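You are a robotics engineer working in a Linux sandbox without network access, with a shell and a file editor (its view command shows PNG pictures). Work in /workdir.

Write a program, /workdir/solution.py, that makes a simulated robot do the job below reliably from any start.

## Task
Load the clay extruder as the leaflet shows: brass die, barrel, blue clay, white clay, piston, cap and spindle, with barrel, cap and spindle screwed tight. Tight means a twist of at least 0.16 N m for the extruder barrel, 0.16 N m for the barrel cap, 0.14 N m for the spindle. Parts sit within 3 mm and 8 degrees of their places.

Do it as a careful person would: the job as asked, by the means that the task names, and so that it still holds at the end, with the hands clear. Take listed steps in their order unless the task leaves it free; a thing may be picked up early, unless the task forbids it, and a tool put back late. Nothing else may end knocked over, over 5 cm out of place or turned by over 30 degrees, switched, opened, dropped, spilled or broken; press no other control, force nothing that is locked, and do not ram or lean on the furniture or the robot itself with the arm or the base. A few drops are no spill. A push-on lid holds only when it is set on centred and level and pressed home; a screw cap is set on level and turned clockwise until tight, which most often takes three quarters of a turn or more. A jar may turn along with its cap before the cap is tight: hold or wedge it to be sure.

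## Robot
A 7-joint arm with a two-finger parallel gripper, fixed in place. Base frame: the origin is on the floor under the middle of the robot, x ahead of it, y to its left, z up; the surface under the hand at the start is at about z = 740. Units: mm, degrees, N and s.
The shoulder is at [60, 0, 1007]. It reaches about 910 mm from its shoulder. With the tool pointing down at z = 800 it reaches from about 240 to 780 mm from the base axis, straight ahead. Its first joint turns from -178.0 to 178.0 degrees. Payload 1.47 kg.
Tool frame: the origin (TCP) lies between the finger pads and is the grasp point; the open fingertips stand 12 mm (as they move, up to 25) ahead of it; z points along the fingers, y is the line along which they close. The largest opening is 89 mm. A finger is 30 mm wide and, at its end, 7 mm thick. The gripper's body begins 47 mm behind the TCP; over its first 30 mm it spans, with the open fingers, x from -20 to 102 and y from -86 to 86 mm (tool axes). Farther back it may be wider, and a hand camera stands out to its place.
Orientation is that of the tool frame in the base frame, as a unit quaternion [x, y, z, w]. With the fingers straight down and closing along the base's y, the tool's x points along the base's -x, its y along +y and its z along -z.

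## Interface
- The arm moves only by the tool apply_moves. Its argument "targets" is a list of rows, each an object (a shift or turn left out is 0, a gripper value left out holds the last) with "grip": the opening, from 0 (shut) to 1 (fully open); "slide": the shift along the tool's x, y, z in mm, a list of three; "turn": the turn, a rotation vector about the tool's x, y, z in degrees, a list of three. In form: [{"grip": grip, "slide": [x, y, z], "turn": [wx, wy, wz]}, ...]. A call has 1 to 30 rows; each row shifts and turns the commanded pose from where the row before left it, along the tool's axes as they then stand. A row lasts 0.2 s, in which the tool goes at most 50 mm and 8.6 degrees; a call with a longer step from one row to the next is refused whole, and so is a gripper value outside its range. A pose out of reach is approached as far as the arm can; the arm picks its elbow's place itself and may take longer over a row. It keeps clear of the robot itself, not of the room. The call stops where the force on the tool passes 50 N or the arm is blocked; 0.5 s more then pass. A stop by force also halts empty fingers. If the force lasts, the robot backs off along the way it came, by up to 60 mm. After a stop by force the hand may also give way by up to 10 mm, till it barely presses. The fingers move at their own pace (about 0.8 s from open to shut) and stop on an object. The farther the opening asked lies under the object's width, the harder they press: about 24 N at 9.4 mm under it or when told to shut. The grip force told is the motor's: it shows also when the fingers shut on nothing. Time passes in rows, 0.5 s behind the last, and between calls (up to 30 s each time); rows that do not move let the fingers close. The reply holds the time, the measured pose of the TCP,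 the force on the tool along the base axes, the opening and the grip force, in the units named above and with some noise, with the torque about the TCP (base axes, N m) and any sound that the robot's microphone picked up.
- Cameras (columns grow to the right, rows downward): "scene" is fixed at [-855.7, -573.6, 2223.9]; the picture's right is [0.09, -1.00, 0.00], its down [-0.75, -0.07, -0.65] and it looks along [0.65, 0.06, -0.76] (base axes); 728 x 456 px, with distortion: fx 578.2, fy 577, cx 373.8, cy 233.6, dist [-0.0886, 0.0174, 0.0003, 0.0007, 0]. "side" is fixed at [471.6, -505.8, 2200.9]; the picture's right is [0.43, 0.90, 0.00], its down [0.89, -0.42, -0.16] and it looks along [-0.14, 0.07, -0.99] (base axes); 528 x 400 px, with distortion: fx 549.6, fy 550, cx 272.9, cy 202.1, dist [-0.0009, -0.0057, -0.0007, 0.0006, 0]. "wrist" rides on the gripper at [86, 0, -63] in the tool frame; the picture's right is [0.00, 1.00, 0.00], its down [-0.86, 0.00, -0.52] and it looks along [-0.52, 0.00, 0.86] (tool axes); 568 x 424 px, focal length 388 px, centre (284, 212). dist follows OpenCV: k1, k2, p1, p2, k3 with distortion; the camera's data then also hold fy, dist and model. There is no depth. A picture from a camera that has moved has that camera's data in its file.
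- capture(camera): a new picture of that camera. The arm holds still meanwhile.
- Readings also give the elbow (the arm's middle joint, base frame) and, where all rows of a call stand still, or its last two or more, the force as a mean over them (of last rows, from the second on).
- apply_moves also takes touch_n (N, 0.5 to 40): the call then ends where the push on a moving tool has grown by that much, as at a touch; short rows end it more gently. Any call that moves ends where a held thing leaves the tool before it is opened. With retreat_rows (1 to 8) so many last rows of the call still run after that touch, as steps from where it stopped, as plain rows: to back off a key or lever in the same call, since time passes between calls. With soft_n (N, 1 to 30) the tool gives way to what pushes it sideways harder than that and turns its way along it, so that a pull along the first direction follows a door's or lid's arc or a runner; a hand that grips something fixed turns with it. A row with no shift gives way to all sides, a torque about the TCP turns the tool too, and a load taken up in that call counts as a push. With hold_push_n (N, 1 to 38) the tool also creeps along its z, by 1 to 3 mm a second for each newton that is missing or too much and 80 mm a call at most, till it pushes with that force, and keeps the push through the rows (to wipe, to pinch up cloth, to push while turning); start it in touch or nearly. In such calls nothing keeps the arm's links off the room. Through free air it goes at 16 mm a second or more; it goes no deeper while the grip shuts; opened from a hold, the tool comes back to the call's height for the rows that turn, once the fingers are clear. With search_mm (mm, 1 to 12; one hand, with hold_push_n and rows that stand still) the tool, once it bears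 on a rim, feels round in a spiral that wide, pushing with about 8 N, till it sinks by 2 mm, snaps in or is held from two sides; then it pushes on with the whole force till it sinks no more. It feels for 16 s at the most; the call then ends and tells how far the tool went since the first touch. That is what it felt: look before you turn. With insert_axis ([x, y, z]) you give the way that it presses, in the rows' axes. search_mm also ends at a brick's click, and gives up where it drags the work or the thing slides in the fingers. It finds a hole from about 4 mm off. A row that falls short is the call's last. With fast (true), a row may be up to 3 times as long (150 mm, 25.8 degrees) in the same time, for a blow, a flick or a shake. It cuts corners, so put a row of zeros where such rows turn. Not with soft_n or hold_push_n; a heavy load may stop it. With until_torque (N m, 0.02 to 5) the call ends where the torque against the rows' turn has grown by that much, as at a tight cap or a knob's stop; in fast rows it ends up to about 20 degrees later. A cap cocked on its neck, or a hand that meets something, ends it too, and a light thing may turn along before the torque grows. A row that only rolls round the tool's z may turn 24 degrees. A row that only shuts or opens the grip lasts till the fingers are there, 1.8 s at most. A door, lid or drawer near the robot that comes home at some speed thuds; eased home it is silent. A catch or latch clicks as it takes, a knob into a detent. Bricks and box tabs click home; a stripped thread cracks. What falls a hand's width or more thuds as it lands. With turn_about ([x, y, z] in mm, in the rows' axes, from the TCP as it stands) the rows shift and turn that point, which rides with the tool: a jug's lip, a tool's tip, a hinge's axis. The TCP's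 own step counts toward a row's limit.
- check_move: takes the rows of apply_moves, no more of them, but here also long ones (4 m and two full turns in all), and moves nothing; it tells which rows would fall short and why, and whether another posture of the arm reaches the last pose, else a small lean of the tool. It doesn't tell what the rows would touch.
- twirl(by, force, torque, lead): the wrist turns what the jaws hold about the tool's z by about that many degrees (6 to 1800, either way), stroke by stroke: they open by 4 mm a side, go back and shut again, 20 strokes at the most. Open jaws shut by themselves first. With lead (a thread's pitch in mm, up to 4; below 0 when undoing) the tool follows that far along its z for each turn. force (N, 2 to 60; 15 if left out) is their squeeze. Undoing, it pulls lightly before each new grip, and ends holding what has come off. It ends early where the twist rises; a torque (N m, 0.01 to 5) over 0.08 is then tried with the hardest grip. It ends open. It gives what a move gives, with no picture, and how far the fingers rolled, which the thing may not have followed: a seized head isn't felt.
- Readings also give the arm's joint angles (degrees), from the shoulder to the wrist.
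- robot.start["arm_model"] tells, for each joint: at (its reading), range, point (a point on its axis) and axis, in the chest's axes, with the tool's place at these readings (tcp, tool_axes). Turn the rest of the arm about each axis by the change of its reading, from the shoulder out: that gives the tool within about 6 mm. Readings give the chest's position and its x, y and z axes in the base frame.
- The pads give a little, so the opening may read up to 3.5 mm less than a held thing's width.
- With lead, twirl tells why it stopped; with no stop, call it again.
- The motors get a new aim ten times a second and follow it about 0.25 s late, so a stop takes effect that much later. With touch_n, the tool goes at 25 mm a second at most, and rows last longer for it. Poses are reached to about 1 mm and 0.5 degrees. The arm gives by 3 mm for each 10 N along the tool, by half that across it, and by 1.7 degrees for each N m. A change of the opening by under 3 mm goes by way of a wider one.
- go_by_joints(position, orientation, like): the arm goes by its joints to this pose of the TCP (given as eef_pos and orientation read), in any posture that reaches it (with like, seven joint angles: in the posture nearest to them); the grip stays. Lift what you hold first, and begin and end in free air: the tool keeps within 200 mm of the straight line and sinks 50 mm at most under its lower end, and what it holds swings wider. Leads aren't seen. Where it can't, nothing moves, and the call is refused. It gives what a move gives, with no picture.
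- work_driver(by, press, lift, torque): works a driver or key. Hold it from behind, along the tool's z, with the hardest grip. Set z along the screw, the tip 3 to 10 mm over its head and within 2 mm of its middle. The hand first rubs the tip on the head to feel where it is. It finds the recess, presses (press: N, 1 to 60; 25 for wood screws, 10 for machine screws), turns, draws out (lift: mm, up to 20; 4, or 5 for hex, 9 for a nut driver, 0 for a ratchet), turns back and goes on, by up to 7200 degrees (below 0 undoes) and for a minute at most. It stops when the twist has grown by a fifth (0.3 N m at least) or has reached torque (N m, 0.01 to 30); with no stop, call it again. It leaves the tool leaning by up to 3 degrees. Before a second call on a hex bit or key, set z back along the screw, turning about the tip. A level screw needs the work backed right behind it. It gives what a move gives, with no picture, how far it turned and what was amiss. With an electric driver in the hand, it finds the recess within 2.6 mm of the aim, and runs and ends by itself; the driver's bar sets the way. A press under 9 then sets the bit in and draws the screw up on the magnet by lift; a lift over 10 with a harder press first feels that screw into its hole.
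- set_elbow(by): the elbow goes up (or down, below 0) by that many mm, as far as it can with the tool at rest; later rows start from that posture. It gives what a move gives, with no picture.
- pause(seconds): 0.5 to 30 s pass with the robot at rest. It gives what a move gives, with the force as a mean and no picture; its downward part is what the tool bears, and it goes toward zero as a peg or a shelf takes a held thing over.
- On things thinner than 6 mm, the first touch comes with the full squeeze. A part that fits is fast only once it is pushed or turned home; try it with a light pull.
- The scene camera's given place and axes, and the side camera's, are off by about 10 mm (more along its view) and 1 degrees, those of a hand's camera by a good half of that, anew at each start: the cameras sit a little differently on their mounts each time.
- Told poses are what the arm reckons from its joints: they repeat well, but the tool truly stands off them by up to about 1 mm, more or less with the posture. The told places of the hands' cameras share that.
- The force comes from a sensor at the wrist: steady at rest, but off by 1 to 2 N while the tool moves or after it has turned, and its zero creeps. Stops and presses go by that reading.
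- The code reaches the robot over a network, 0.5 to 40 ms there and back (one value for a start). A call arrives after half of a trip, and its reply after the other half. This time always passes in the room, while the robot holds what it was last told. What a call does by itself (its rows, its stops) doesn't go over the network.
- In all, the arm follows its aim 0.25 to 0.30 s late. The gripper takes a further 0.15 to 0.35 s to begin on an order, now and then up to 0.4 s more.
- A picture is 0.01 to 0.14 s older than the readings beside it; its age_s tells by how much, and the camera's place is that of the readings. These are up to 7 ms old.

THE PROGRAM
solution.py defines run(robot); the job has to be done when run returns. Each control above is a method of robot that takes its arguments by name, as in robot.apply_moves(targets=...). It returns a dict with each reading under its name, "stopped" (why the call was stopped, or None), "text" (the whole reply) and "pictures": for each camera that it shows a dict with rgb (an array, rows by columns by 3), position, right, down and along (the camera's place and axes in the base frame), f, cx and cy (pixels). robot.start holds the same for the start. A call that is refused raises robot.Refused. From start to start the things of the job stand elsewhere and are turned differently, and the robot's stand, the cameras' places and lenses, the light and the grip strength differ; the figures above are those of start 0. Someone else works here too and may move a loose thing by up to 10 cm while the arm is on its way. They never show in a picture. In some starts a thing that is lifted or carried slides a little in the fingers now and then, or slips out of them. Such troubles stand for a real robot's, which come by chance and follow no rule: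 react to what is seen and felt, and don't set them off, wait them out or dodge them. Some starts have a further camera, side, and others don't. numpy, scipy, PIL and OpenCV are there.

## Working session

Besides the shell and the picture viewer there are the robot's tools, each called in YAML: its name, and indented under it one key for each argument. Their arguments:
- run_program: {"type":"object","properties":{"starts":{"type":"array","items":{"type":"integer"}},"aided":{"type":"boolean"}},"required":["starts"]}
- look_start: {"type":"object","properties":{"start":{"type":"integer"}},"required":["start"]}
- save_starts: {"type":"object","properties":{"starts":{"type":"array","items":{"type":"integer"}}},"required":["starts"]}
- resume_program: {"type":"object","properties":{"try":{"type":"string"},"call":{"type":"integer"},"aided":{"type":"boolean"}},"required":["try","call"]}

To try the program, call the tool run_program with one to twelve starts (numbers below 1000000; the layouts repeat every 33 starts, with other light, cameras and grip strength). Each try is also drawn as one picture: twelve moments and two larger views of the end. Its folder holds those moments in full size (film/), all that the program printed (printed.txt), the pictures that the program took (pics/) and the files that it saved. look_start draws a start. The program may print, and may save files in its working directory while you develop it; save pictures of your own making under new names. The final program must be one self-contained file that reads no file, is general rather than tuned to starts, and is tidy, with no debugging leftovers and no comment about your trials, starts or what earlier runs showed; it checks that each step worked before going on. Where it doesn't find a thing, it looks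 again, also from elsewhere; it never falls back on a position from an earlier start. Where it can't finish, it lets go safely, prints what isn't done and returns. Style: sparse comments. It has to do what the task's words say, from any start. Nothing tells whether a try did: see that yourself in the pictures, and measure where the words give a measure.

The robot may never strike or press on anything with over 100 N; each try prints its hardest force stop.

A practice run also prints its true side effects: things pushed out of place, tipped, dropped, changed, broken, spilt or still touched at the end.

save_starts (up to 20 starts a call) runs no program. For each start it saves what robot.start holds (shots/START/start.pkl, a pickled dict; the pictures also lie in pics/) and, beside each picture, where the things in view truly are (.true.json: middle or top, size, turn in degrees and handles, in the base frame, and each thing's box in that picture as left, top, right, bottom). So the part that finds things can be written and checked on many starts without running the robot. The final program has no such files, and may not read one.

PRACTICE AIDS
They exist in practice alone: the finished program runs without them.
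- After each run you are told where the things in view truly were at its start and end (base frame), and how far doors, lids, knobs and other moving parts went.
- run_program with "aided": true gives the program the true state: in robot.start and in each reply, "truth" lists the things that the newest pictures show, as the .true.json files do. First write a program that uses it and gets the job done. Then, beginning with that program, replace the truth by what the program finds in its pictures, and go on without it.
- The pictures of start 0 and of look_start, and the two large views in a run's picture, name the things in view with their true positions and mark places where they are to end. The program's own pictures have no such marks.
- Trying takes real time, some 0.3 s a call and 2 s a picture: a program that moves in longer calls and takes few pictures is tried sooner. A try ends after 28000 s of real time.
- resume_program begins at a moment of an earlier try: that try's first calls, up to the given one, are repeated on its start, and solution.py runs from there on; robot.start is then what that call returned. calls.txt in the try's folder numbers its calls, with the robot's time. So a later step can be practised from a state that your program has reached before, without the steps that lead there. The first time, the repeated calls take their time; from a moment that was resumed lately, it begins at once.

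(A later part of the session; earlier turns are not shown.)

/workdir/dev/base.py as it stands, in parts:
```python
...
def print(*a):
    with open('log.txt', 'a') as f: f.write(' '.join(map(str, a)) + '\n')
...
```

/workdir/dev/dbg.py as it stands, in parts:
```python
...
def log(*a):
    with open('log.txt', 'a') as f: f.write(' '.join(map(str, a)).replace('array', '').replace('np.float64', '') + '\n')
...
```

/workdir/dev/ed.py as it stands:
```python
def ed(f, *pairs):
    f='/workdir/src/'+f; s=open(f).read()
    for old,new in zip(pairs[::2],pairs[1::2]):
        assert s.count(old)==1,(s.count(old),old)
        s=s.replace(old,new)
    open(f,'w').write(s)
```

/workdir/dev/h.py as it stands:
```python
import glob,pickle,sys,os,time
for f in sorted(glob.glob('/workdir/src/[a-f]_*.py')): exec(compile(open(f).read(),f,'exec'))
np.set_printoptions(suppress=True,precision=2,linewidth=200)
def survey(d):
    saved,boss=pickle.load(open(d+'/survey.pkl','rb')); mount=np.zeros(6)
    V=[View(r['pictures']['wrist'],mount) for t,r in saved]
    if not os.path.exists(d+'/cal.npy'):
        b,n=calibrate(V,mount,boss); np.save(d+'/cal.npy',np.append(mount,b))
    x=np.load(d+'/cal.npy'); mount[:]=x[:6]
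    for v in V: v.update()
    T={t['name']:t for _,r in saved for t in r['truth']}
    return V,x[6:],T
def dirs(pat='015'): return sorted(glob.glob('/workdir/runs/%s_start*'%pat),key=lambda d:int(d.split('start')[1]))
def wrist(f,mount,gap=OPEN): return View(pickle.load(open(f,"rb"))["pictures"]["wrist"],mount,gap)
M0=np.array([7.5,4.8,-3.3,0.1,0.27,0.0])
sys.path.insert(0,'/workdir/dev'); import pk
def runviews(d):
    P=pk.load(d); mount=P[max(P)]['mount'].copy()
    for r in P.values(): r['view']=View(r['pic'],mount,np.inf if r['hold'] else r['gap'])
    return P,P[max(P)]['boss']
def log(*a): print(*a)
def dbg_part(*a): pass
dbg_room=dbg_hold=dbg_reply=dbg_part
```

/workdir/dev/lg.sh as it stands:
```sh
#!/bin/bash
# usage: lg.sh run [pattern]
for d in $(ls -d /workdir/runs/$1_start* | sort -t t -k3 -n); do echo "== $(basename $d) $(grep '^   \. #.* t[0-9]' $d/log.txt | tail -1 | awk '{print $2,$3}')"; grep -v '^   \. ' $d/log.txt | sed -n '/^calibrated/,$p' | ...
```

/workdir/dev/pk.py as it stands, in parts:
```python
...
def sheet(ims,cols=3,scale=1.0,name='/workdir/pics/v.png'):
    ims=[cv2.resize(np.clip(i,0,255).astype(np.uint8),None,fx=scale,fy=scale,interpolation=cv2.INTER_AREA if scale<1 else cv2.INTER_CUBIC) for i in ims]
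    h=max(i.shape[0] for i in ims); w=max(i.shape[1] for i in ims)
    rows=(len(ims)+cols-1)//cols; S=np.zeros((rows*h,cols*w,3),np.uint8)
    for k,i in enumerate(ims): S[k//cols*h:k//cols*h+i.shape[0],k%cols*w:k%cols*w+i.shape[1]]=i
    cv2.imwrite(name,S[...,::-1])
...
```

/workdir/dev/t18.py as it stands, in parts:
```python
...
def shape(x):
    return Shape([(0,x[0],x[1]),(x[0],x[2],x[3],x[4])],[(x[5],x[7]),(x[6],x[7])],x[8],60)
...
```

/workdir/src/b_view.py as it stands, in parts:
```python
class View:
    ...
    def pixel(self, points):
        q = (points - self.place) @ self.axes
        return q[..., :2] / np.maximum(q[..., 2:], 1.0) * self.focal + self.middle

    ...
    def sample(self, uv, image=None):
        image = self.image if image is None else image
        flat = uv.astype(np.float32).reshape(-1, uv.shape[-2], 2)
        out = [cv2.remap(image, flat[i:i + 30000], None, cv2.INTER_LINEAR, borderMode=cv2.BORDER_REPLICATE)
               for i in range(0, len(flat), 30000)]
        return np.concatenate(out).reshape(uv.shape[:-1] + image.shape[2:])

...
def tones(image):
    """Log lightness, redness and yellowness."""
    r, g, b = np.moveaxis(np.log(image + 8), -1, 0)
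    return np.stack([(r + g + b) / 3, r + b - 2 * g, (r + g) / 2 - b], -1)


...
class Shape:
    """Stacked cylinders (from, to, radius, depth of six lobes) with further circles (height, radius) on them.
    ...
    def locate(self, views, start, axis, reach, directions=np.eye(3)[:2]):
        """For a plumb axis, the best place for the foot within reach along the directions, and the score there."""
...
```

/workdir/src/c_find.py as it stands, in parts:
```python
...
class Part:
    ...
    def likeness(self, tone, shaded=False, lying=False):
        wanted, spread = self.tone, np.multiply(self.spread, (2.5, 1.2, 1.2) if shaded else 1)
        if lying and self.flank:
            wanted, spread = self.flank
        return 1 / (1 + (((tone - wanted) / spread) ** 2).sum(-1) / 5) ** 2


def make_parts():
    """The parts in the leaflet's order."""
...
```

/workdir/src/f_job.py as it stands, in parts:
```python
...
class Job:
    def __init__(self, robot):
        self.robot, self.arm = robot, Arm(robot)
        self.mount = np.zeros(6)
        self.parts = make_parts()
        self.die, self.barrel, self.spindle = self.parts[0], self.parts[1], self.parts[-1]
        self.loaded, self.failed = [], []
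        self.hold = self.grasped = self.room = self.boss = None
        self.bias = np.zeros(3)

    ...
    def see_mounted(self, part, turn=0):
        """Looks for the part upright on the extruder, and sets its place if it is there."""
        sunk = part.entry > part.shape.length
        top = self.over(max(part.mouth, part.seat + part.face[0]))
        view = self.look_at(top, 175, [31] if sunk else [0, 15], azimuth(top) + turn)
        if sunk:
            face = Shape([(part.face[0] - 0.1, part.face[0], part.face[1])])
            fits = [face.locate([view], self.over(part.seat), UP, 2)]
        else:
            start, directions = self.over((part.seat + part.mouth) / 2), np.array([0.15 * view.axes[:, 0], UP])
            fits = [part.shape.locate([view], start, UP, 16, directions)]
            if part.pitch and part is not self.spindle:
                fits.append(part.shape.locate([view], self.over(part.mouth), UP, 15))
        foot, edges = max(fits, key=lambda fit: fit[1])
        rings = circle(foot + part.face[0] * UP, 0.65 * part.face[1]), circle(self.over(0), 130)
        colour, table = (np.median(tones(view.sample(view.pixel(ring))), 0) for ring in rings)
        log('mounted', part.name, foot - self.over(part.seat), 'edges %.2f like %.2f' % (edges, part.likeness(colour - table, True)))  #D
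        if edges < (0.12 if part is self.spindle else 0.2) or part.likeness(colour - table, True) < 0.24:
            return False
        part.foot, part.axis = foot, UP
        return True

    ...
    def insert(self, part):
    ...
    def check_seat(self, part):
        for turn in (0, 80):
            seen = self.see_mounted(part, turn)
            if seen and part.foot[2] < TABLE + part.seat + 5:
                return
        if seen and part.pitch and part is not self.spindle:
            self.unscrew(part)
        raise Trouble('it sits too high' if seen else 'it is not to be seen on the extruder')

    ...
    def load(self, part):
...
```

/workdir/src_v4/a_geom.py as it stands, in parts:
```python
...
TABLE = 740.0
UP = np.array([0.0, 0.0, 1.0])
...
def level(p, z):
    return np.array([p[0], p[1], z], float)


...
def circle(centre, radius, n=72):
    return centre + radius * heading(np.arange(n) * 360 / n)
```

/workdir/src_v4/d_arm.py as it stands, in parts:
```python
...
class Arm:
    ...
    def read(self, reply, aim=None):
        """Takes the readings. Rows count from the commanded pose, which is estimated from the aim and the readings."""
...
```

run_program:
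  starts: [4,8,9,10,11,16,17,18,19,20]
  aided: true

```text
start 4: the program ran to its end; ended at 612 s after 250 calls; force stops 0; side effects: none; picture: runs/027_start4/film.png
truly, at the start (base frame, mm): brass die middle [413.0, 655.0, 774.0], turned -35.0 degrees; blue clay slug middle [565.0, 57.0, 753.0], turned 157.0 degrees; white clay slug middle [589.0, 491.0, 753.0], turned 7.0 degrees; piston middle [377.0, 538.0, 751.0], turned -147.0 degrees; extruder barrel middle [493.0, 261.0, 792.0], turned 129.0 degrees; barrel cap middle [397.0, 359.0, 755.0], turned 145.0 degrees; spindle middle [234.0, 564.0, 763.0], turned -134.0 degrees
truly, at the end (base frame, mm): brass die middle [478.0, 343.0, 812.0], turned 62.0 degrees; blue clay slug middle [477.0, 342.0, 837.0], turned -163.0 degrees; white clay slug middle [478.0, 343.0, 864.0], turned 24.0 degrees; piston middle [478.0, 343.0, 889.0], turned -175.0 degrees; extruder barrel middle [477.0, 343.0, 853.0], turned 98.0 degrees; barrel cap middle [477.0, 343.0, 906.0], turned 24.0 degrees; spindle middle [477.0, 343.0, 945.0], turned 151.0 degrees

start 8: the program ran to its end; ended at 727 s after 307 calls; force stops 0; side effects: none; picture: runs/027_start8/film.png
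truly, at the start (base frame, mm): brass die middle [249.0, 545.0, 774.0], turned -46.0 degrees; blue clay slug middle [490.0, 176.0, 753.0], turned -152.0 degrees; white clay slug middle [403.0, 354.0, 753.0], turned -36.0 degrees; piston middle [459.0, 556.0, 751.0], turned -7.0 degrees; extruder barrel middle [148.0, 491.0, 792.0], turned -152.0 degrees; barrel cap middle [449.0, 275.0, 755.0], turned 78.0 degrees; spindle middle [393.0, 203.0, 763.0], turned -134.0 degrees; black die middle [284.0, 509.0, 774.0], turned -46.0 degrees; die rack middle [266.0, 527.0, 758.0], turned -46.0 degrees; steel die middle [214.0, 581.0, 774.0], turned -46.0 degrees
truly, at the end (base frame, mm): brass die middle [476.0, 342.0, 812.0], turned -137.0 degrees; blue clay slug middle [476.0, 343.0, 837.0], turned -129.0 degrees; white clay slug middle [478.0, 343.0, 864.0], turned -170.0 degrees; piston middle [477.0, 344.0, 889.0], turned -18.0 degrees; extruder barrel middle [477.0, 343.0, 853.0], turned 168.0 degrees; barrel cap middle [477.0, 343.0, 906.0], turned -154.0 degrees; spindle middle [477.0, 343.0, 945.0], turned -22.0 degrees; black die middle [284.0, 509.0, 774.0], turned -46.0 degrees; die rack middle [266.0, 527.0, 758.0], turned -46.0 degrees

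start 9: the program ran to its end; ended at 795 s after 379 calls; force stops 0; side effects: none; picture: runs/027_start9/film.png
truly, at the start (base frame, mm): brass die middle [325.0, 534.0, 774.0], turned -48.0 degrees; blue clay slug middle [741.0, 91.0, 753.0], turned -35.0 degrees; white clay slug middle [312.0, 425.0, 753.0], turned -95.0 degrees; piston middle [184.0, 512.0, 751.0], turned -11.0 degrees; extruder barrel middle [607.0, 164.0, 792.0], turned -144.0 degrees; barrel cap middle [527.0, 307.0, 755.0], turned 131.0 degrees; spindle middle [638.0, 292.0, 763.0], turned -33.0 degrees; steel die middle [292.0, 571.0, 774.0], turned -48.0 degrees; black die middle [359.0, 497.0, 774.0], turned -48.0 degrees; die rack middle [342.0, 515.0, 758.0], turned -48.0 degrees
truly, at the end (base frame, mm): brass die middle [512.0, 379.0, 812.0], turned -142.0 degrees; blue clay slug middle [512.0, 379.0, 837.0], turned -79.0 degrees; white clay slug middle [514.0, 378.0, 864.0], turned -111.0 degrees; piston middle [513.0, 378.0, 889.0], turned -43.0 degrees; extruder barrel middle [513.0, 378.0, 853.0], turned -125.0 degrees; barrel cap middle [513.0, 378.0, 906.0], turned 167.0 degrees; spindle middle [513.0, 378.0, 945.0], turned 57.0 degrees; black die middle [359.0, 497.0, 774.0], turned -48.0 degrees; die rack middle [342.0, 515.0, 758.0], turned -48.0 degrees; steel die middle [292.0, 571.0, 774.0], turned -48.0 degrees

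start 10: the program ran to its end; ended at 627 s after 253 calls; force stops 0; side effects: none; picture: runs/027_start10/film.png
truly, at the start (base frame, mm): brass die middle [407.0, 535.0, 774.0], turned -20.0 degrees; blue clay slug middle [665.0, 1.0, 753.0], turned 84.0 degrees; white clay slug middle [601.0, 348.0, 753.0], turned 117.0 degrees; piston middle [240.0, 386.0, 751.0], turned 126.0 degrees; extruder barrel middle [399.0, 382.0, 792.0], turned 16.0 degrees; barrel cap middle [324.0, 304.0, 755.0], turned 98.0 degrees; spindle middle [202.0, 468.0, 763.0], turned -167.0 degrees; steel die middle [360.0, 552.0, 774.0], turned -20.0 degrees; black die middle [454.0, 517.0, 774.0], turned -20.0 degrees; die rack middle [431.0, 526.0, 758.0], turned -20.0 degrees
truly, at the end (base frame, mm): brass die middle [478.0, 273.0, 812.0], turned 36.0 degrees; blue clay slug middle [478.0, 271.0, 837.0], turned 111.0 degrees; white clay slug middle [478.0, 273.0, 864.0], turned 112.0 degrees; piston middle [477.0, 273.0, 889.0], turned 69.0 degrees; extruder barrel middle [477.0, 272.0, 853.0], turned 1.0 degrees; barrel cap middle [477.0, 272.0, 906.0], turned 80.0 degrees; spindle middle [477.0, 272.0, 945.0], turned 16.0 degrees; black die middle [454.0, 517.0, 774.0], turned -20.0 degrees; die rack middle [431.0, 526.0, 758.0], turned -20.0 degrees

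start 11: the program ran to its end; ended at 705 s after 301 calls; force stops 0; side effects: none; picture: runs/027_start11/film.png
truly, at the start (base frame, mm): brass die middle [338.0, 566.0, 774.0], turned -48.0 degrees; blue clay slug middle [638.0, 76.0, 753.0], turned 141.0 degrees; white clay slug middle [720.0, 26.0, 753.0], turned -37.0 degrees; piston middle [450.0, 341.0, 751.0], turned 48.0 degrees; extruder barrel middle [504.0, 253.0, 792.0], turned 135.0 degrees; barrel cap middle [594.0, 164.0, 755.0], turned 124.0 degrees; spindle middle [667.0, 433.0, 763.0], turned -94.0 degrees; leaflet middle [850.0, 177.0, 873.0], turned -39.0 degrees
truly, at the end (base frame, mm): brass die middle [512.0, 308.0, 812.0], turned -107.0 degrees; blue clay slug middle [513.0, 308.0, 837.0], turned -65.0 degrees; white clay slug middle [513.0, 309.0, 864.0], turned -7.0 degrees; piston middle [512.0, 308.0, 889.0], turned -6.0 degrees; extruder barrel middle [513.0, 308.0, 853.0], turned 85.0 degrees; barrel cap middle [513.0, 308.0, 906.0], turned 176.0 degrees; spindle middle [512.0, 308.0, 945.0], turned -153.0 degrees; black die middle [372.0, 529.0, 774.0], turned -48.0 degrees

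start 16: the program ran to its end; ended at 613 s after 251 calls; force stops 0; side effects: none; picture: runs/027_start16/film.png
truly, at the start (base frame, mm): brass die middle [365.0, 532.0, 774.0], turned -46.0 degrees; blue clay slug middle [583.0, 263.0, 753.0], turned -10.0 degrees; white clay slug middle [429.0, 231.0, 753.0], turned -92.0 degrees; piston middle [205.0, 534.0, 751.0], turned 118.0 degrees; extruder barrel middle [499.0, 532.0, 792.0], turned 174.0 degrees; barrel cap middle [589.0, 102.0, 755.0], turned -49.0 degrees; spindle middle [242.0, 448.0, 763.0], turned -164.0 degrees; black die middle [399.0, 496.0, 774.0], turned -46.0 degrees; steel die middle [330.0, 568.0, 774.0], turned -46.0 degrees; die rack middle [382.0, 514.0, 758.0], turned -46.0 degrees
truly, at the end (base frame, mm): brass die middle [477.0, 343.0, 812.0], turned -136.0 degrees; blue clay slug middle [478.0, 343.0, 837.0], turned 0.0 degrees; white clay slug middle [476.0, 343.0, 864.0], turned -60.0 degrees; piston middle [478.0, 343.0, 889.0], turned 60.0 degrees; extruder barrel middle [477.0, 343.0, 853.0], turned 165.0 degrees; barrel cap middle [477.0, 343.0, 906.0], turned -22.0 degrees; spindle middle [477.0, 343.0, 945.0], turned 47.0 degrees; black die middle [399.0, 496.0, 774.0], turned -46.0 degrees; die rack middle [382.0, 514.0, 758.0], turned -46.0 degrees; steel die middle [330.0, 568.0, 774.0], turned -46.0 degrees

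start 17: the program ran to its end; ended at 690 s after 300 calls; force stops 0; side effects: none; picture: runs/027_start17/film.png
truly, at the start (base frame, mm): brass die middle [248.0, 520.0, 774.0], turned -42.0 degrees; blue clay slug middle [250.0, 301.0, 753.0], turned -105.0 degrees; white clay slug middle [487.0, 190.0, 753.0], turned 29.0 degrees; piston middle [293.0, 370.0, 751.0], turned -149.0 degrees; extruder barrel middle [530.0, 112.0, 792.0], turned 105.0 degrees; barrel cap middle [591.0, -25.0, 755.0], turned -59.0 degrees; spindle middle [420.0, 470.0, 763.0], turned -138.0 degrees
truly, at the end (base frame, mm): brass die middle [407.0, 273.0, 812.0], turned -144.0 degrees; blue clay slug middle [406.0, 273.0, 837.0], turned 167.0 degrees; white clay slug middle [407.0, 271.0, 864.0], turned 70.0 degrees; piston middle [407.0, 273.0, 889.0], turned -171.0 degrees; extruder barrel middle [407.0, 272.0, 853.0], turned 132.0 degrees; barrel cap middle [407.0, 272.0, 906.0], turned -22.0 degrees; spindle middle [406.0, 273.0, 945.0], turned -136.0 degrees; black die middle [285.0, 486.0, 774.0], turned -42.0 degrees; leaflet middle [729.0, 247.0, 873.0], turned -45.0 degrees; die rack middle [266.0, 503.0, 758.0], turned -42.0 degrees

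start 18: the program ran to its end; ended at 721 s after 311 calls; force stops 0; side effects: none; picture: runs/027_start18/film.png
truly, at the start (base frame, mm): brass die middle [246.0, 436.0, 774.0], turned -56.0 degrees; blue clay slug middle [719.0, 120.0, 753.0], turned -55.0 degrees; white clay slug middle [585.0, 14.0, 753.0], turned 2.0 degrees; piston middle [245.0, 291.0, 751.0], turned 70.0 degrees; extruder barrel middle [561.0, 195.0, 792.0], turned -70.0 degrees; barrel cap middle [662.0, 179.0, 755.0], turned 47.0 degrees; spindle middle [379.0, 265.0, 763.0], turned 134.0 degrees; black die middle [273.0, 395.0, 774.0], turned -56.0 degrees; die rack middle [259.0, 416.0, 758.0], turned -56.0 degrees; steel die middle [218.0, 478.0, 774.0], turned -56.0 degrees
truly, at the end (base frame, mm): brass die middle [478.0, 273.0, 812.0], turned -149.0 degrees; blue clay slug middle [477.0, 271.0, 837.0], turned 7.0 degrees; white clay slug middle [476.0, 273.0, 864.0], turned 31.0 degrees; piston middle [477.0, 272.0, 889.0], turned 59.0 degrees; extruder barrel middle [477.0, 272.0, 853.0], turned -58.0 degrees; barrel cap middle [477.0, 272.0, 906.0], turned 105.0 degrees; spindle middle [477.0, 273.0, 945.0], turned -141.0 degrees; black die middle [273.0, 395.0, 774.0], turned -56.0 degrees; die rack middle [259.0, 416.0, 758.0], turned -56.0 degrees

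start 19: the program ran to its end; ended at 693 s after 304 calls; force stops 0; side effects: none; picture: runs/027_start19/film.png
truly, at the start (base frame, mm): brass die middle [235.0, 394.0, 774.0], turned -54.0 degrees; blue clay slug middle [554.0, 216.0, 753.0], turned -2.0 degrees; white clay slug middle [477.0, 190.0, 753.0], turned 22.0 degrees; piston middle [296.0, 201.0, 751.0], turned 118.0 degrees; extruder barrel middle [206.0, 559.0, 792.0], turned 104.0 degrees; barrel cap middle [455.0, 94.0, 755.0], turned -37.0 degrees; spindle middle [425.0, 426.0, 763.0], turned 130.0 degrees; steel die middle [206.0, 435.0, 774.0], turned -54.0 degrees; black die middle [265.0, 354.0, 774.0], turned -54.0 degrees; die rack middle [250.0, 374.0, 758.0], turned -54.0 degrees
truly, at the end (base frame, mm): brass die middle [406.0, 273.0, 812.0], turned -142.0 degrees; blue clay slug middle [407.0, 273.0, 837.0], turned 157.0 degrees; white clay slug middle [406.0, 271.0, 864.0], turned 64.0 degrees; piston middle [406.0, 272.0, 889.0], turned 67.0 degrees; extruder barrel middle [407.0, 272.0, 853.0], turned 67.0 degrees; barrel cap middle [407.0, 272.0, 906.0], turned -14.0 degrees; spindle middle [406.0, 272.0, 945.0], turned -123.0 degrees; black die middle [265.0, 354.0, 774.0], turned -54.0 degrees; die rack middle [250.0, 374.0, 758.0], turned -54.0 degrees; steel die middle [206.0, 435.0, 774.0], turned -54.0 degrees; leaflet middle [767.0, 221.0, 873.0], turned -47.0 degrees

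start 20: the program ran to its end; ended at 719 s after 305 calls; force stops 0; side effects: none; picture: runs/027_start20/film.png
truly, at the start (base frame, mm): brass die middle [329.0, 507.0, 774.0], turned -51.0 degrees; blue clay slug middle [526.0, 192.0, 753.0], turned -41.0 degrees; white clay slug middle [683.0, 70.0, 753.0], turned -100.0 degrees; piston middle [440.0, 312.0, 751.0], turned -110.0 degrees; extruder barrel middle [528.0, 525.0, 792.0], turned -82.0 degrees; barrel cap middle [597.0, 174.0, 755.0], turned -38.0 degrees; spindle middle [311.0, 331.0, 763.0], turned 34.0 degrees; black die middle [361.0, 468.0, 774.0], turned -51.0 degrees; die rack middle [345.0, 488.0, 758.0], turned -51.0 degrees; steel die middle [298.0, 546.0, 774.0], turned -51.0 degrees
truly, at the end (base frame, mm): brass die middle [513.0, 308.0, 812.0], turned -149.0 degrees; blue clay slug middle [513.0, 307.0, 837.0], turned 80.0 degrees; white clay slug middle [512.0, 307.0, 864.0], turned -73.0 degrees; piston middle [513.0, 308.0, 889.0], turned 114.0 degrees; extruder barrel middle [513.0, 308.0, 853.0], turned -96.0 degrees; barrel cap middle [513.0, 308.0, 906.0], turned -24.0 degrees; spindle middle [512.0, 308.0, 945.0], turned -149.0 degrees; black die middle [361.0, 468.0, 774.0], turned -51.0 degrees; die rack middle [345.0, 488.0, 758.0], turned -51.0 degrees
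```

```bash
cd /workdir; dev/lg.sh 027 'TROUBLE|put down|searched|slid|confirm .* 0\.[01]' 110 | uniq -c; cat > dev/stats.py <<'E'
import re,sys,glob,numpy as np
T={d:open(d+'/log.txt').read() for r in sys.argv[1:] for d in glob.glob('/workdir/runs/%s_start*'%r)}
def show(name,pat,g=2):
    R={}
    for d,t in T.items():
        for m in re.finditer(pat,t): R.setdefault(m[1],[]).append(float(m[g]))
    print(name,' | '.join('%s %.2f..%.2f'%(k[:6],min(v),max(v)) for k,v in R.items()))
show('confirm',r'confirm ([a-z ]+) (0\.[2-9]\d)'); show('offset',r'see_offset ([a-z ]+) (?:\[.*?\] )?(0\.\d+)'); show('slide',r'see_slide ([a-z ]+) \[.*?\] (0\.\d+)'); show('swing',r'(see_swing) (0\.\d+)')
show('mounted edges',r'mounted ([a-z ]+) .*edges (\S+)'); show('mounted like',r'mounted ([a-z ]+) .*like (\S+)'); show('mounted z',r'mounted ([a-z ]+) \[\s*\S+\s+\S+\s+(\S+?)\s*\]'); show('felt',r'felt ([a-z ]+) (\S+)'); show('touch',r'touch ([a-z ]+) depth (\S+)')
print('pecks',[t.count('\npeck') for t in T.values()]); print('twirls',[t.count('\ntwirl') for t in T.values()])
E
python3 dev/stats.py 027; dev/lg.sh 027 'twirl' 210 | head -8
```

```text
      1 == 027_start4 #250 t612
      1 see_slide brass die [0.2 0.6] 0.40 null 0.40
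      1 see_slide barrel [-2.  0.] 0.41 null 0.41
      1 see_slide blue clay [0. 0.] 0.37 null 0.37
      1 see_slide white clay [4.  0.6] 0.31 null 0.27
      1 see_slide piston [-0.2  0. ] 0.42 null 0.42
      1 see_slide cap [-0.8  0. ] 0.29 null 0.29
      1 searched cap depth 6.6
      1 == 027_start8 #307 t727
      1 see_slide brass die [ 0.2 -0.6] 0.44 null 0.44
      1 see_slide barrel [-1.  0.] 0.39 null 0.39
      1 confirm blue clay 0.40 [-0.2  0.1  0. ]
      1 see_slide blue clay [-0.2  0. ] 0.27 null 0.27
      1 see_slide white clay [0. 0.] 0.30 null 0.30
      1 see_slide piston [-0.2 -0.6] 0.39 null 0.39
      1 see_slide cap [ 0.  -0.6] 0.28 null 0.28
      1 TROUBLE spindle stopped in row 3: the held thing left the tool; the commanded pose is now the measured one
      1 == 027_start9 #379 t794
      1 see_slide brass die [1. 0.] 0.49 null 0.49
      1 see_slide barrel [2. 0.] 0.43 null 0.43
      1 searched barrel depth 5.0
      1 TROUBLE blue clay stopped in row 6: the held thing left the tool; the commanded pose is now the measured one
      1 put down blue clay [712.1 124.9 742.8] [-0.  0.  1.]
      1 see_slide blue clay [0.5 0. ] 0.36 null 0.36
      1 see_slide white clay [-0.5 -0.6] 0.35 null 0.35
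      1 see_slide piston [ 0.2 -0.6] 0.45 null 0.45
      1 see_slide cap [ 0.2 -0.6] 0.35 null 0.35
      1 searched cap depth 6.4
      1 peck [0. 0. 0.] [-0.3 -0.8  0. ] depth 4.0 slid
      1 == 027_start10 #253 t628
      1 see_slide brass die [ 0.8 -0.6] 0.39 null 0.39
      1 see_slide barrel [-2.  0.] 0.43 null 0.43
      1 searched barrel depth 5.0
      1 see_slide blue clay [-0.2  0. ] 0.34 null 0.34
      1 see_slide white clay [ 0.  -0.6] 0.34 null 0.34
      1 see_slide piston [-0.5 -0.6] 0.42 null 0.42
      1 see_slide cap [-0.5 -0.6] 0.32 null 0.32
      1 searched cap depth 5.2
      1 == 027_start11 #301 t705
      1 see_slide brass die [-0.5 -0.6] 0.37 null 0.37
      1 see_slide barrel [-3.  -0.6] 0.33 null 0.33
      1 searched barrel depth 1.5
      1 searched barrel depth 7.3
      1 confirm blue clay 0.01 [-2.9 -0.6  0. ]
      1 see_slide blue clay [ 0.2 -0.6] 0.29 null 0.29
      1 searched blue clay depth 9.3
      1 see_slide white clay [-0.2 -0.6] 0.30 null 0.30
      1 see_slide piston [-1.5  0. ] 0.40 null 0.40
      1 see_slide cap [0. 0.] 0.23 null 0.23
      1 searched cap depth 5.1
      1 == 027_start16 #251 t613
      1 confirm brass die 0.44 [-0.4  0.1  0. ]
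      1 see_slide brass die [0.2 1.2] 0.48 null 0.48
      1 see_slide barrel [-0.8  0.6] 0.46 null 0.46
      1 see_slide blue clay [-1.2  1.2] 0.34 null 0.34
      1 see_slide white clay [-1.2  1.2] 0.33 null 0.33
      1 searched white clay depth 9.6
      1 confirm piston 0.38 [ 0.1 -0.2  0. ]
      1 see_slide piston [0.2 0.6] 0.46 null 0.46
      1 see_slide cap [0.  0.6] 0.31 null 0.31
      1 searched cap depth 5.5
      1 == 027_start17 #300 t690
      1 confirm brass die 0.40 [-0.1  0.1  0. ]
      1 see_slide brass die [0.2 0.6] 0.42 null 0.42
      1 see_slide barrel [-1.5  0.6] 0.43 null 0.43
      1 TROUBLE blue clay it is not in the fingers
      1 see_slide blue clay [0.8 0.6] 0.37 null 0.37
      1 see_slide white clay [0.  0.6] 0.32 null 0.32
      1 see_slide piston [0.2 0. ] 0.43 null 0.43
      1 see_slide cap [-0.5  0. ] 0.32 null 0.32
      1 searched cap depth 4.9
      1 == 027_start18 #311 t721
      1 see_slide brass die [1.2 0.6] 0.36 null 0.36
      1 see_slide barrel [-1.5  0.6] 0.42 null 0.42
      1 searched barrel depth 4.7
      1 see_slide blue clay [-0.5  0.6] 0.32 null 0.32
      1 see_slide white clay [-0.2  0.6] 0.38 null 0.38
      1 TROUBLE piston it is not in the fingers
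      1 confirm piston 0.35 [-0.4  0.1  0. ]
      1 see_slide piston [0.2 0.6] 0.42 null 0.42
      1 see_slide cap [0.2 0.6] 0.22 null 0.22
      1 searched cap depth 5.3
      1 put down spindle [626.8 133.2 765.3] [-0.8 -0.7  0. ]
      1 == 027_start19 #304 t693
      1 see_slide brass die [0.5 0. ] 0.44 null 0.44
      1 see_slide barrel [ 0.8 -0.6] 0.40 null 0.40
      1 TROUBLE blue clay it is not in the fingers
      1 see_slide blue clay [0. 0.] 0.31 null 0.31
      1 see_slide white clay [-1.  0.] 0.28 null 0.28
      1 see_slide piston [-0.5  0. ] 0.40 null 0.40
      1 see_slide cap [0. 0.] 0.28 null 0.28
      1 == 027_start20 #305 t719
      1 see_slide brass die [0.5 0.6] 0.35 null 0.35
      1 see_slide barrel [-1.   0.6] 0.43 null 0.43
      1 TROUBLE blue clay it is not in the fingers
      1 see_slide blue clay [-0.8  0.6] 0.42 null 0.42
      1 see_slide white clay [-0.8  0.6] 0.36 null 0.36
      1 see_slide piston [0.  0.6] 0.40 null 0.40
      1 searched piston depth 9.9
      1 see_slide cap [-0.8  1.2] 0.32 null 0.32
      1 searched cap depth 5.5
confirm brass  0.29..0.45 | barrel 0.29..0.41 | blue c 0.40..0.55 | white  0.31..0.46 | piston 0.35..0.39 | cap 0.32..0.46 | spindl 0.28..0.40
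offset brass  0.22..0.31 | barrel 0.14..0.34 | blue c 0.16..0.33 | white  0.22..0.28 | piston 0.23..0.33 | cap 0.15..0.34 | spindl 0.21..0.29
slide brass  0.35..0.49 | barrel 0.33..0.46 | blue c 0.27..0.42 | white  0.28..0.38 | piston 0.39..0.46 | cap 0.22..0.35
swing see_sw 0.22..0.35
mounted edges brass  0.33..0.44 | barrel 0.33..0.40 | blue c 0.23..0.38 | white  0.33..0.48 | piston 0.35..0.61 | cap 0.33..0.44 | spindl 0.15..0.35
mounted like brass  0.57..0.94 | barrel 0.72..0.92 | blue c 0.50..0.70 | white  0.41..0.82 | piston 0.25..0.56 | cap 0.82..0.99 | spindl 0.74..0.98
mounted z brass  -1.50..1.00 | barrel -1.00..0.20 | blue c 0.00..0.00 | white  0.00..0.00 | piston 0.00..0.00 | cap 0.30..1.40 | spindl -0.20..1.30
felt barrel -0.60..0.30 | cap -7.80..-0.20 | spindl -1.20..0.50
touch brass  11.10..14.20 | barrel -9.80..4.80 | blue c 0.80..10.50 | white  -0.50..13.10 | piston 0.90..9.80 | cap -0.20..5.00
pecks [1, 1, 1, 1, 2, 1, 1, 2, 1, 5]
twirls [6, 6, 6, 6, 6, 6, 5, 5, 6, 6]
== 027_start4 #250 t612
twirl 1060.0 7 down 7.8 None
twirl 1.0 2 down 7.8 the twist at the wrist rose to the torque asked for
twirl 1060.0 7 down 9.0 None
twirl 1.0 2 down 8.9 the twist at the wrist rose to the torque asked for
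twirl 1050.0 7 down 10.1 None
twirl 439.0 5 down 14.0 the twist at the wrist rose to the torque asked for
== 027_start8 #307 t727
```

```bash
cd /workdir && cat dev/t26.py; grep -l -E "sound|heard" runs/027*/log.txt | wc -l; grep -h -o -E "\{'(sound|heard)[^}]*\}" runs/027*/log.txt | sort | uniq -c; grep -B1 -E '^mounted (piston.*like 0\.[23]|blue.*edges 0\.2|spindle.*edges 0\.1)' runs/027*/log.txt | cut -c1-130 | grep -v '^--'
```

```text
exec(open('/workdir/dev/h.py').read())
import re
parts=make_parts(); names=[p.name for p in parts]
def tone_at(view,centre,r,boss):
    face, table = (np.median(tones(view.sample(view.pixel(ring))), 0) for ring in (circle(centre, r, 24), circle(level(boss,TABLE), 130, 60)))
    return face-table
def test(part,view,boss):
    over=lambda h: level(boss,TABLE+h); out=[]
    if part.entry>part.shape.length:
        c,s=Shape([(-0.1,0,part.face[1])]).locate([view],over(part.seat+part.face[0]),UP,2)
        out.append('sunk %.2f like %.2f'%(s,part.likeness(tone_at(view,c,9,boss),True)))
    else:
        side=np.array([unit(level(view.axes[:,0],0)),UP]); best=[]
        for a in range(0,60,10) if part.name=='spindle' else [0]:
            best.append(part.shape.locate([view],over((part.seat+part.mouth)/2),UP,16,side*[[0.15],[1]],heading(a)))
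        f,s=max(best,key=lambda b:b[1])
        out.append('axis %+.1f %.2f like %.2f'%(f[2]-TABLE-part.seat,s,part.likeness(tone_at(view,f+part.face[0]*UP,0.7*part.face[1],boss),True)))
    f,s=part.shape.locate([view],over(part.mouth),UP,15)
    out.append('perch %.2f like %.2f'%(s,part.likeness(tone_at(view,f+part.face[0]*UP,0.7*part.face[1],boss),True)))
    return ' '.join(out)
for d in dirs('020')+dirs('018')[:2]:
    P,boss=runviews(os.path.basename(d)); n=0; prev=None; print(d)
    for l in open(d+'/log.txt'):
        m=re.search(r'picture (\d+)',l)
        if m: n=int(m[1])
        if l.startswith('calibrated'): prev=n
        m=re.match(r'(in place|sunk) (.*?) (seat|score)',l)
        if m:
            part=parts[names.index(m[2])]
            print('  %-10s'%part.name,'THERE',test(part,P[n]['view'],boss),' | ABSENT',test(part,P[prev]['view'],boss)); prev=n
1
      1 {'heard': 'thud'}
runs/027_start10/log.txt-   . #252 picture 52
runs/027_start10/log.txt:mounted spindle [-0.8  1.3  0.7] edges 0.15 like 0.96
runs/027_start17/log.txt-   . #167 picture 40
runs/027_start17/log.txt:mounted blue clay [-2.2  0.3  0. ] edges 0.26 like 0.50
runs/027_start17/log.txt-   . #299 picture 62
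runs/027_start17/log.txt:mounted spindle [ 0.6 -0.7  0.9] edges 0.18 like 0.98
runs/027_start18/log.txt-   . #213 picture 49
runs/027_start18/log.txt:mounted piston [-0.7 -0.3  0. ] edges 0.51 like 0.36
runs/027_start19/log.txt-   . #224 picture 52
runs/027_start19/log.txt:mounted piston [-1.5 -0.7  0. ] edges 0.42 like 0.33
runs/027_start20/log.txt-   . #231 picture 49
runs/027_start20/log.txt:mounted piston [0.3 0.8 0. ] edges 0.54 like 0.31
runs/027_start8/log.txt-   . #138 picture 33
runs/027_start8/log.txt:mounted blue clay [-2.2 -0.5  0. ] edges 0.23 like 0.57
runs/027_start9/log.txt-   . #277 picture 54
runs/027_start9/log.txt:mounted piston [ 0.1 -0.1  0. ] edges 0.45 like 0.25
```

```bash
cd /workdir && cat > dev/t27.py <<'E'
exec(open('/workdir/dev/h.py').read())
ims=[]
for run,n in (('027_start9',54),('027_start20',49),('027_start8',33),('027_start17',40),('027_start10',52),('027_start17',62)):
    im=pk.load(run)[n]['pic']['rgb']; ims.append(im[62:362,134:434])
pk.sheet(ims,3,1.3)
E
python3 dev/t27.py; grep -B2 thud runs/027*/log.txt | sed -E 's/ j \[.*\]//; s/ +/ /g' | cut -c1-200
```

```text
runs/027_start9/log.txt- HOLD blue clay [742.0, 91.0, 753.0] tilt 0 mine 0.2 err(tool) [ 0.1 -0.1 -0.5] off axis [ 229.4 -288. ]
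runs/027_start9/log.txt- . #137 t263 [741.8 90.7 805.4] [ 7.6 -0. -0.1] F [-0.1 0.1 -0.6] gap 30.7 
runs/027_start9/log.txt: . #138 t265 [690.5 192.8 951.5] [17.2 0.1 -0. ] F [-0.2 0.8 0.2] gap 0.0 STOP stopped in row 6: the held thing left the tool; the commanded pose is now the measured one {'hear
```

View /workdir/pics/v.png

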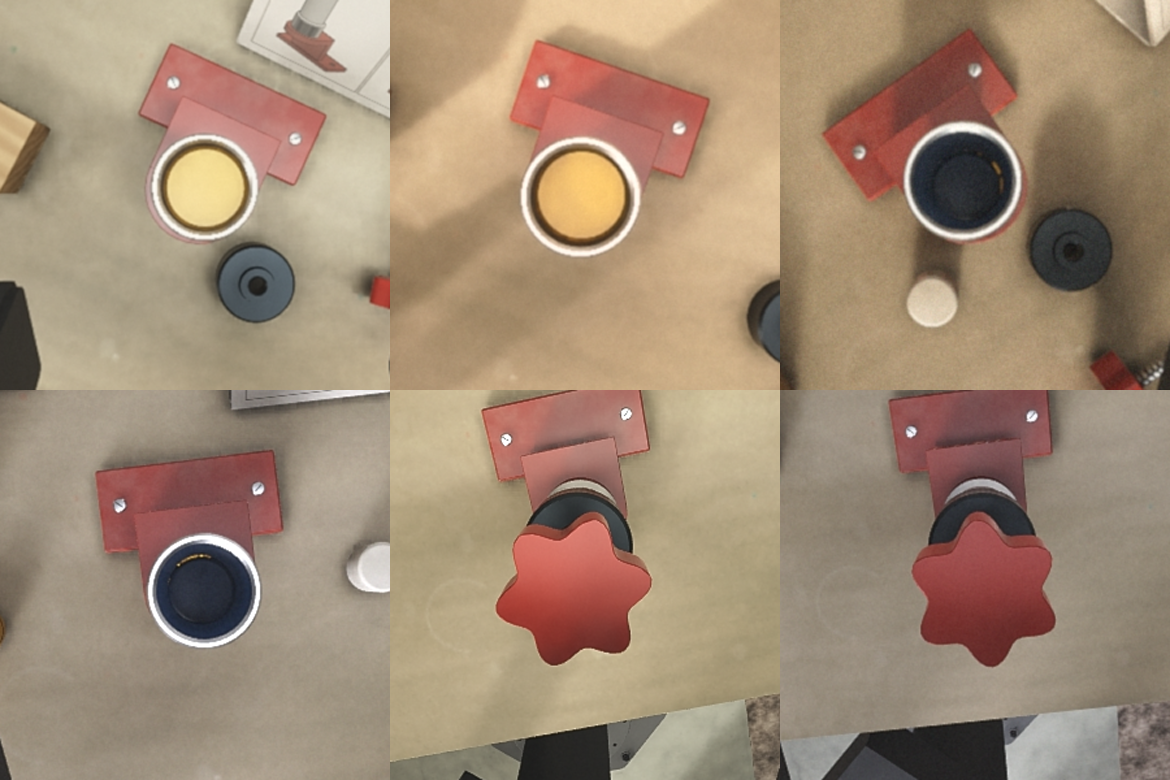

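```bash
cd /workdir && cat > dev/t26.py <<'E'
exec(open('/workdir/dev/h.py').read())
import re
parts=make_parts(); names=[p.name for p in parts]; R={}
def test(part,view,boss):
    over=lambda h: level(boss,TABLE+h); sunk = part.entry > part.shape.length
    if sunk: fits=[Shape([(part.face[0] - 0.1, part.face[0], part.face[1])]).locate([view], over(part.seat), UP, 2)]
    else:
        fits=[part.shape.locate([view], over((part.seat + part.mouth) / 2), UP, 16, np.array([0.15 * view.axes[:, 0], UP]))]
        if part.pitch and part.name!='spindle': fits.append(part.shape.locate([view], over(part.mouth), UP, 15))
    foot, edges = max(fits, key=lambda fit: fit[1])
    rings = circle(foot + part.face[0] * UP, 0.65 * part.face[1]), circle(over(0), 130)
    colour, table = (np.median(tones(view.sample(view.pixel(ring))), 0) for ring in rings)
    return edges,part.likeness(colour-table,True),parts[parts.index(part)-1].likeness(colour-table,True)
for d in sum([dirs(r) for r in sys.argv[1:]],[]):
    P,boss=runviews(os.path.basename(d)); txt=open(d+'/log.txt').read(); prev=int(re.findall(r'picture (\d+)',txt[:txt.index('\ncalibrated')])[-1])
    for m in re.finditer(r'picture (\d+)\nmounted ([a-z ]+) \[.*like (\S+)',txt):
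        part=parts[names.index(m[2])]
        if float(m[3])<0.24: continue
        R.setdefault((part.name,'there'),[]).append(test(part,P[int(m[1])]['view'],boss)); R.setdefault((part.name,'absent'),[]).append(test(part,P[prev]['view'],boss)); prev=int(m[1])
for k,x in R.items():
    x=np.array(x); x=np.column_stack([x,x[:,1]/x[:,2],x[:,0]*x[:,1]]); print('%-10s %-6s'%k,len(x),' '.join('%s %.2f..%.2f'%(n,a,b) for n,a,b in zip(('edges','like','prev','ratio','prod'),x.min(0),x.max(0))))
E
python3 dev/t26.py 023 024 027
```

```text
brass die  there  20 edges 0.29..0.44 like 0.40..0.96 prev 0.03..0.14 ratio 2.88..29.16 prod 0.15..0.41
brass die  absent 20 edges 0.16..0.35 like 0.09..0.12 prev 0.13..0.23 ratio 0.41..0.71 prod 0.02..0.03
barrel     there  20 edges 0.28..0.41 like 0.72..0.93 prev 0.09..0.14 ratio 5.30..10.15 prod 0.24..0.36
barrel     absent 20 edges 0.07..0.14 like 0.65..0.98 prev 0.08..0.16 ratio 4.05..10.49 prod 0.05..0.12
blue clay  there  20 edges 0.23..0.44 like 0.50..0.80 prev 0.30..0.52 ratio 0.96..2.49 prod 0.13..0.31
blue clay  absent 20 edges 0.00..0.08 like 0.10..0.17 prev 0.75..0.91 ratio 0.14..0.19 prod 0.00..0.01
white clay there  22 edges 0.33..0.48 like 0.41..0.82 prev 0.16..0.27 ratio 2.15..4.28 prod 0.14..0.32
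white clay absent 22 edges 0.16..0.44 like 0.07..0.70 prev 0.17..0.79 ratio 0.09..4.05 prod 0.01..0.31
piston     there  20 edges 0.35..0.67 like 0.24..0.56 prev 0.01..0.08 ratio 2.91..39.32 prod 0.11..0.32
piston     absent 20 edges 0.32..0.41 like 0.06..0.08 prev 0.40..0.76 ratio 0.09..0.17 prod 0.02..0.03
cap        there  20 edges 0.24..0.45 like 0.82..0.99 prev 0.04..0.06 ratio 14.84..21.89 prod 0.22..0.44
cap        absent 20 edges 0.08..0.12 like 0.19..0.63 prev 0.05..0.12 ratio 3.06..8.27 prod 0.02..0.07
spindle    there  19 edges 0.15..0.35 like 0.69..0.98 prev 0.01..0.06 ratio 13.11..69.27 prod 0.14..0.32
spindle    absent 19 edges 0.05..0.09 like 0.12..0.16 prev 0.48..0.92 ratio 0.14..0.34 prod 0.01..0.01
```

```bash
cd /workdir && python3 - <<'E'
import sys; sys.path.insert(0,'/workdir/dev')
from ed import ed
ed('f_job.py',"""        sunk = part.entry > part.shape.length
""","""        sunk, sleeve = part.entry > part.shape.length, part in (self.barrel, self.cap)
""",
"""            if part.pitch and part is not self.spindle:
                fits.append""","""            if sleeve:
                fits.append""",
"""        if edges < (0.12 if part is self.spindle else 0.2) or part.likeness(colour - table, True) < 0.24:
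""","""        if edges * part.likeness(colour - table, True) < (0.15 if sleeve else 0.06):
""",
"self.die, self.barrel, self.spindle = self.parts[0], self.parts[1], self.parts[-1]","self.die, self.barrel, *_, self.cap, self.spindle = self.parts",
"part.foot[2] < TABLE + part.seat + 5:","part.foot[2] < TABLE + part.seat + 3:",
"if seen and part.pitch and part is not self.spindle:","if seen and part in (self.barrel, self.cap):")
E
dev/mk.sh
```

```text
1516 solution.py
```

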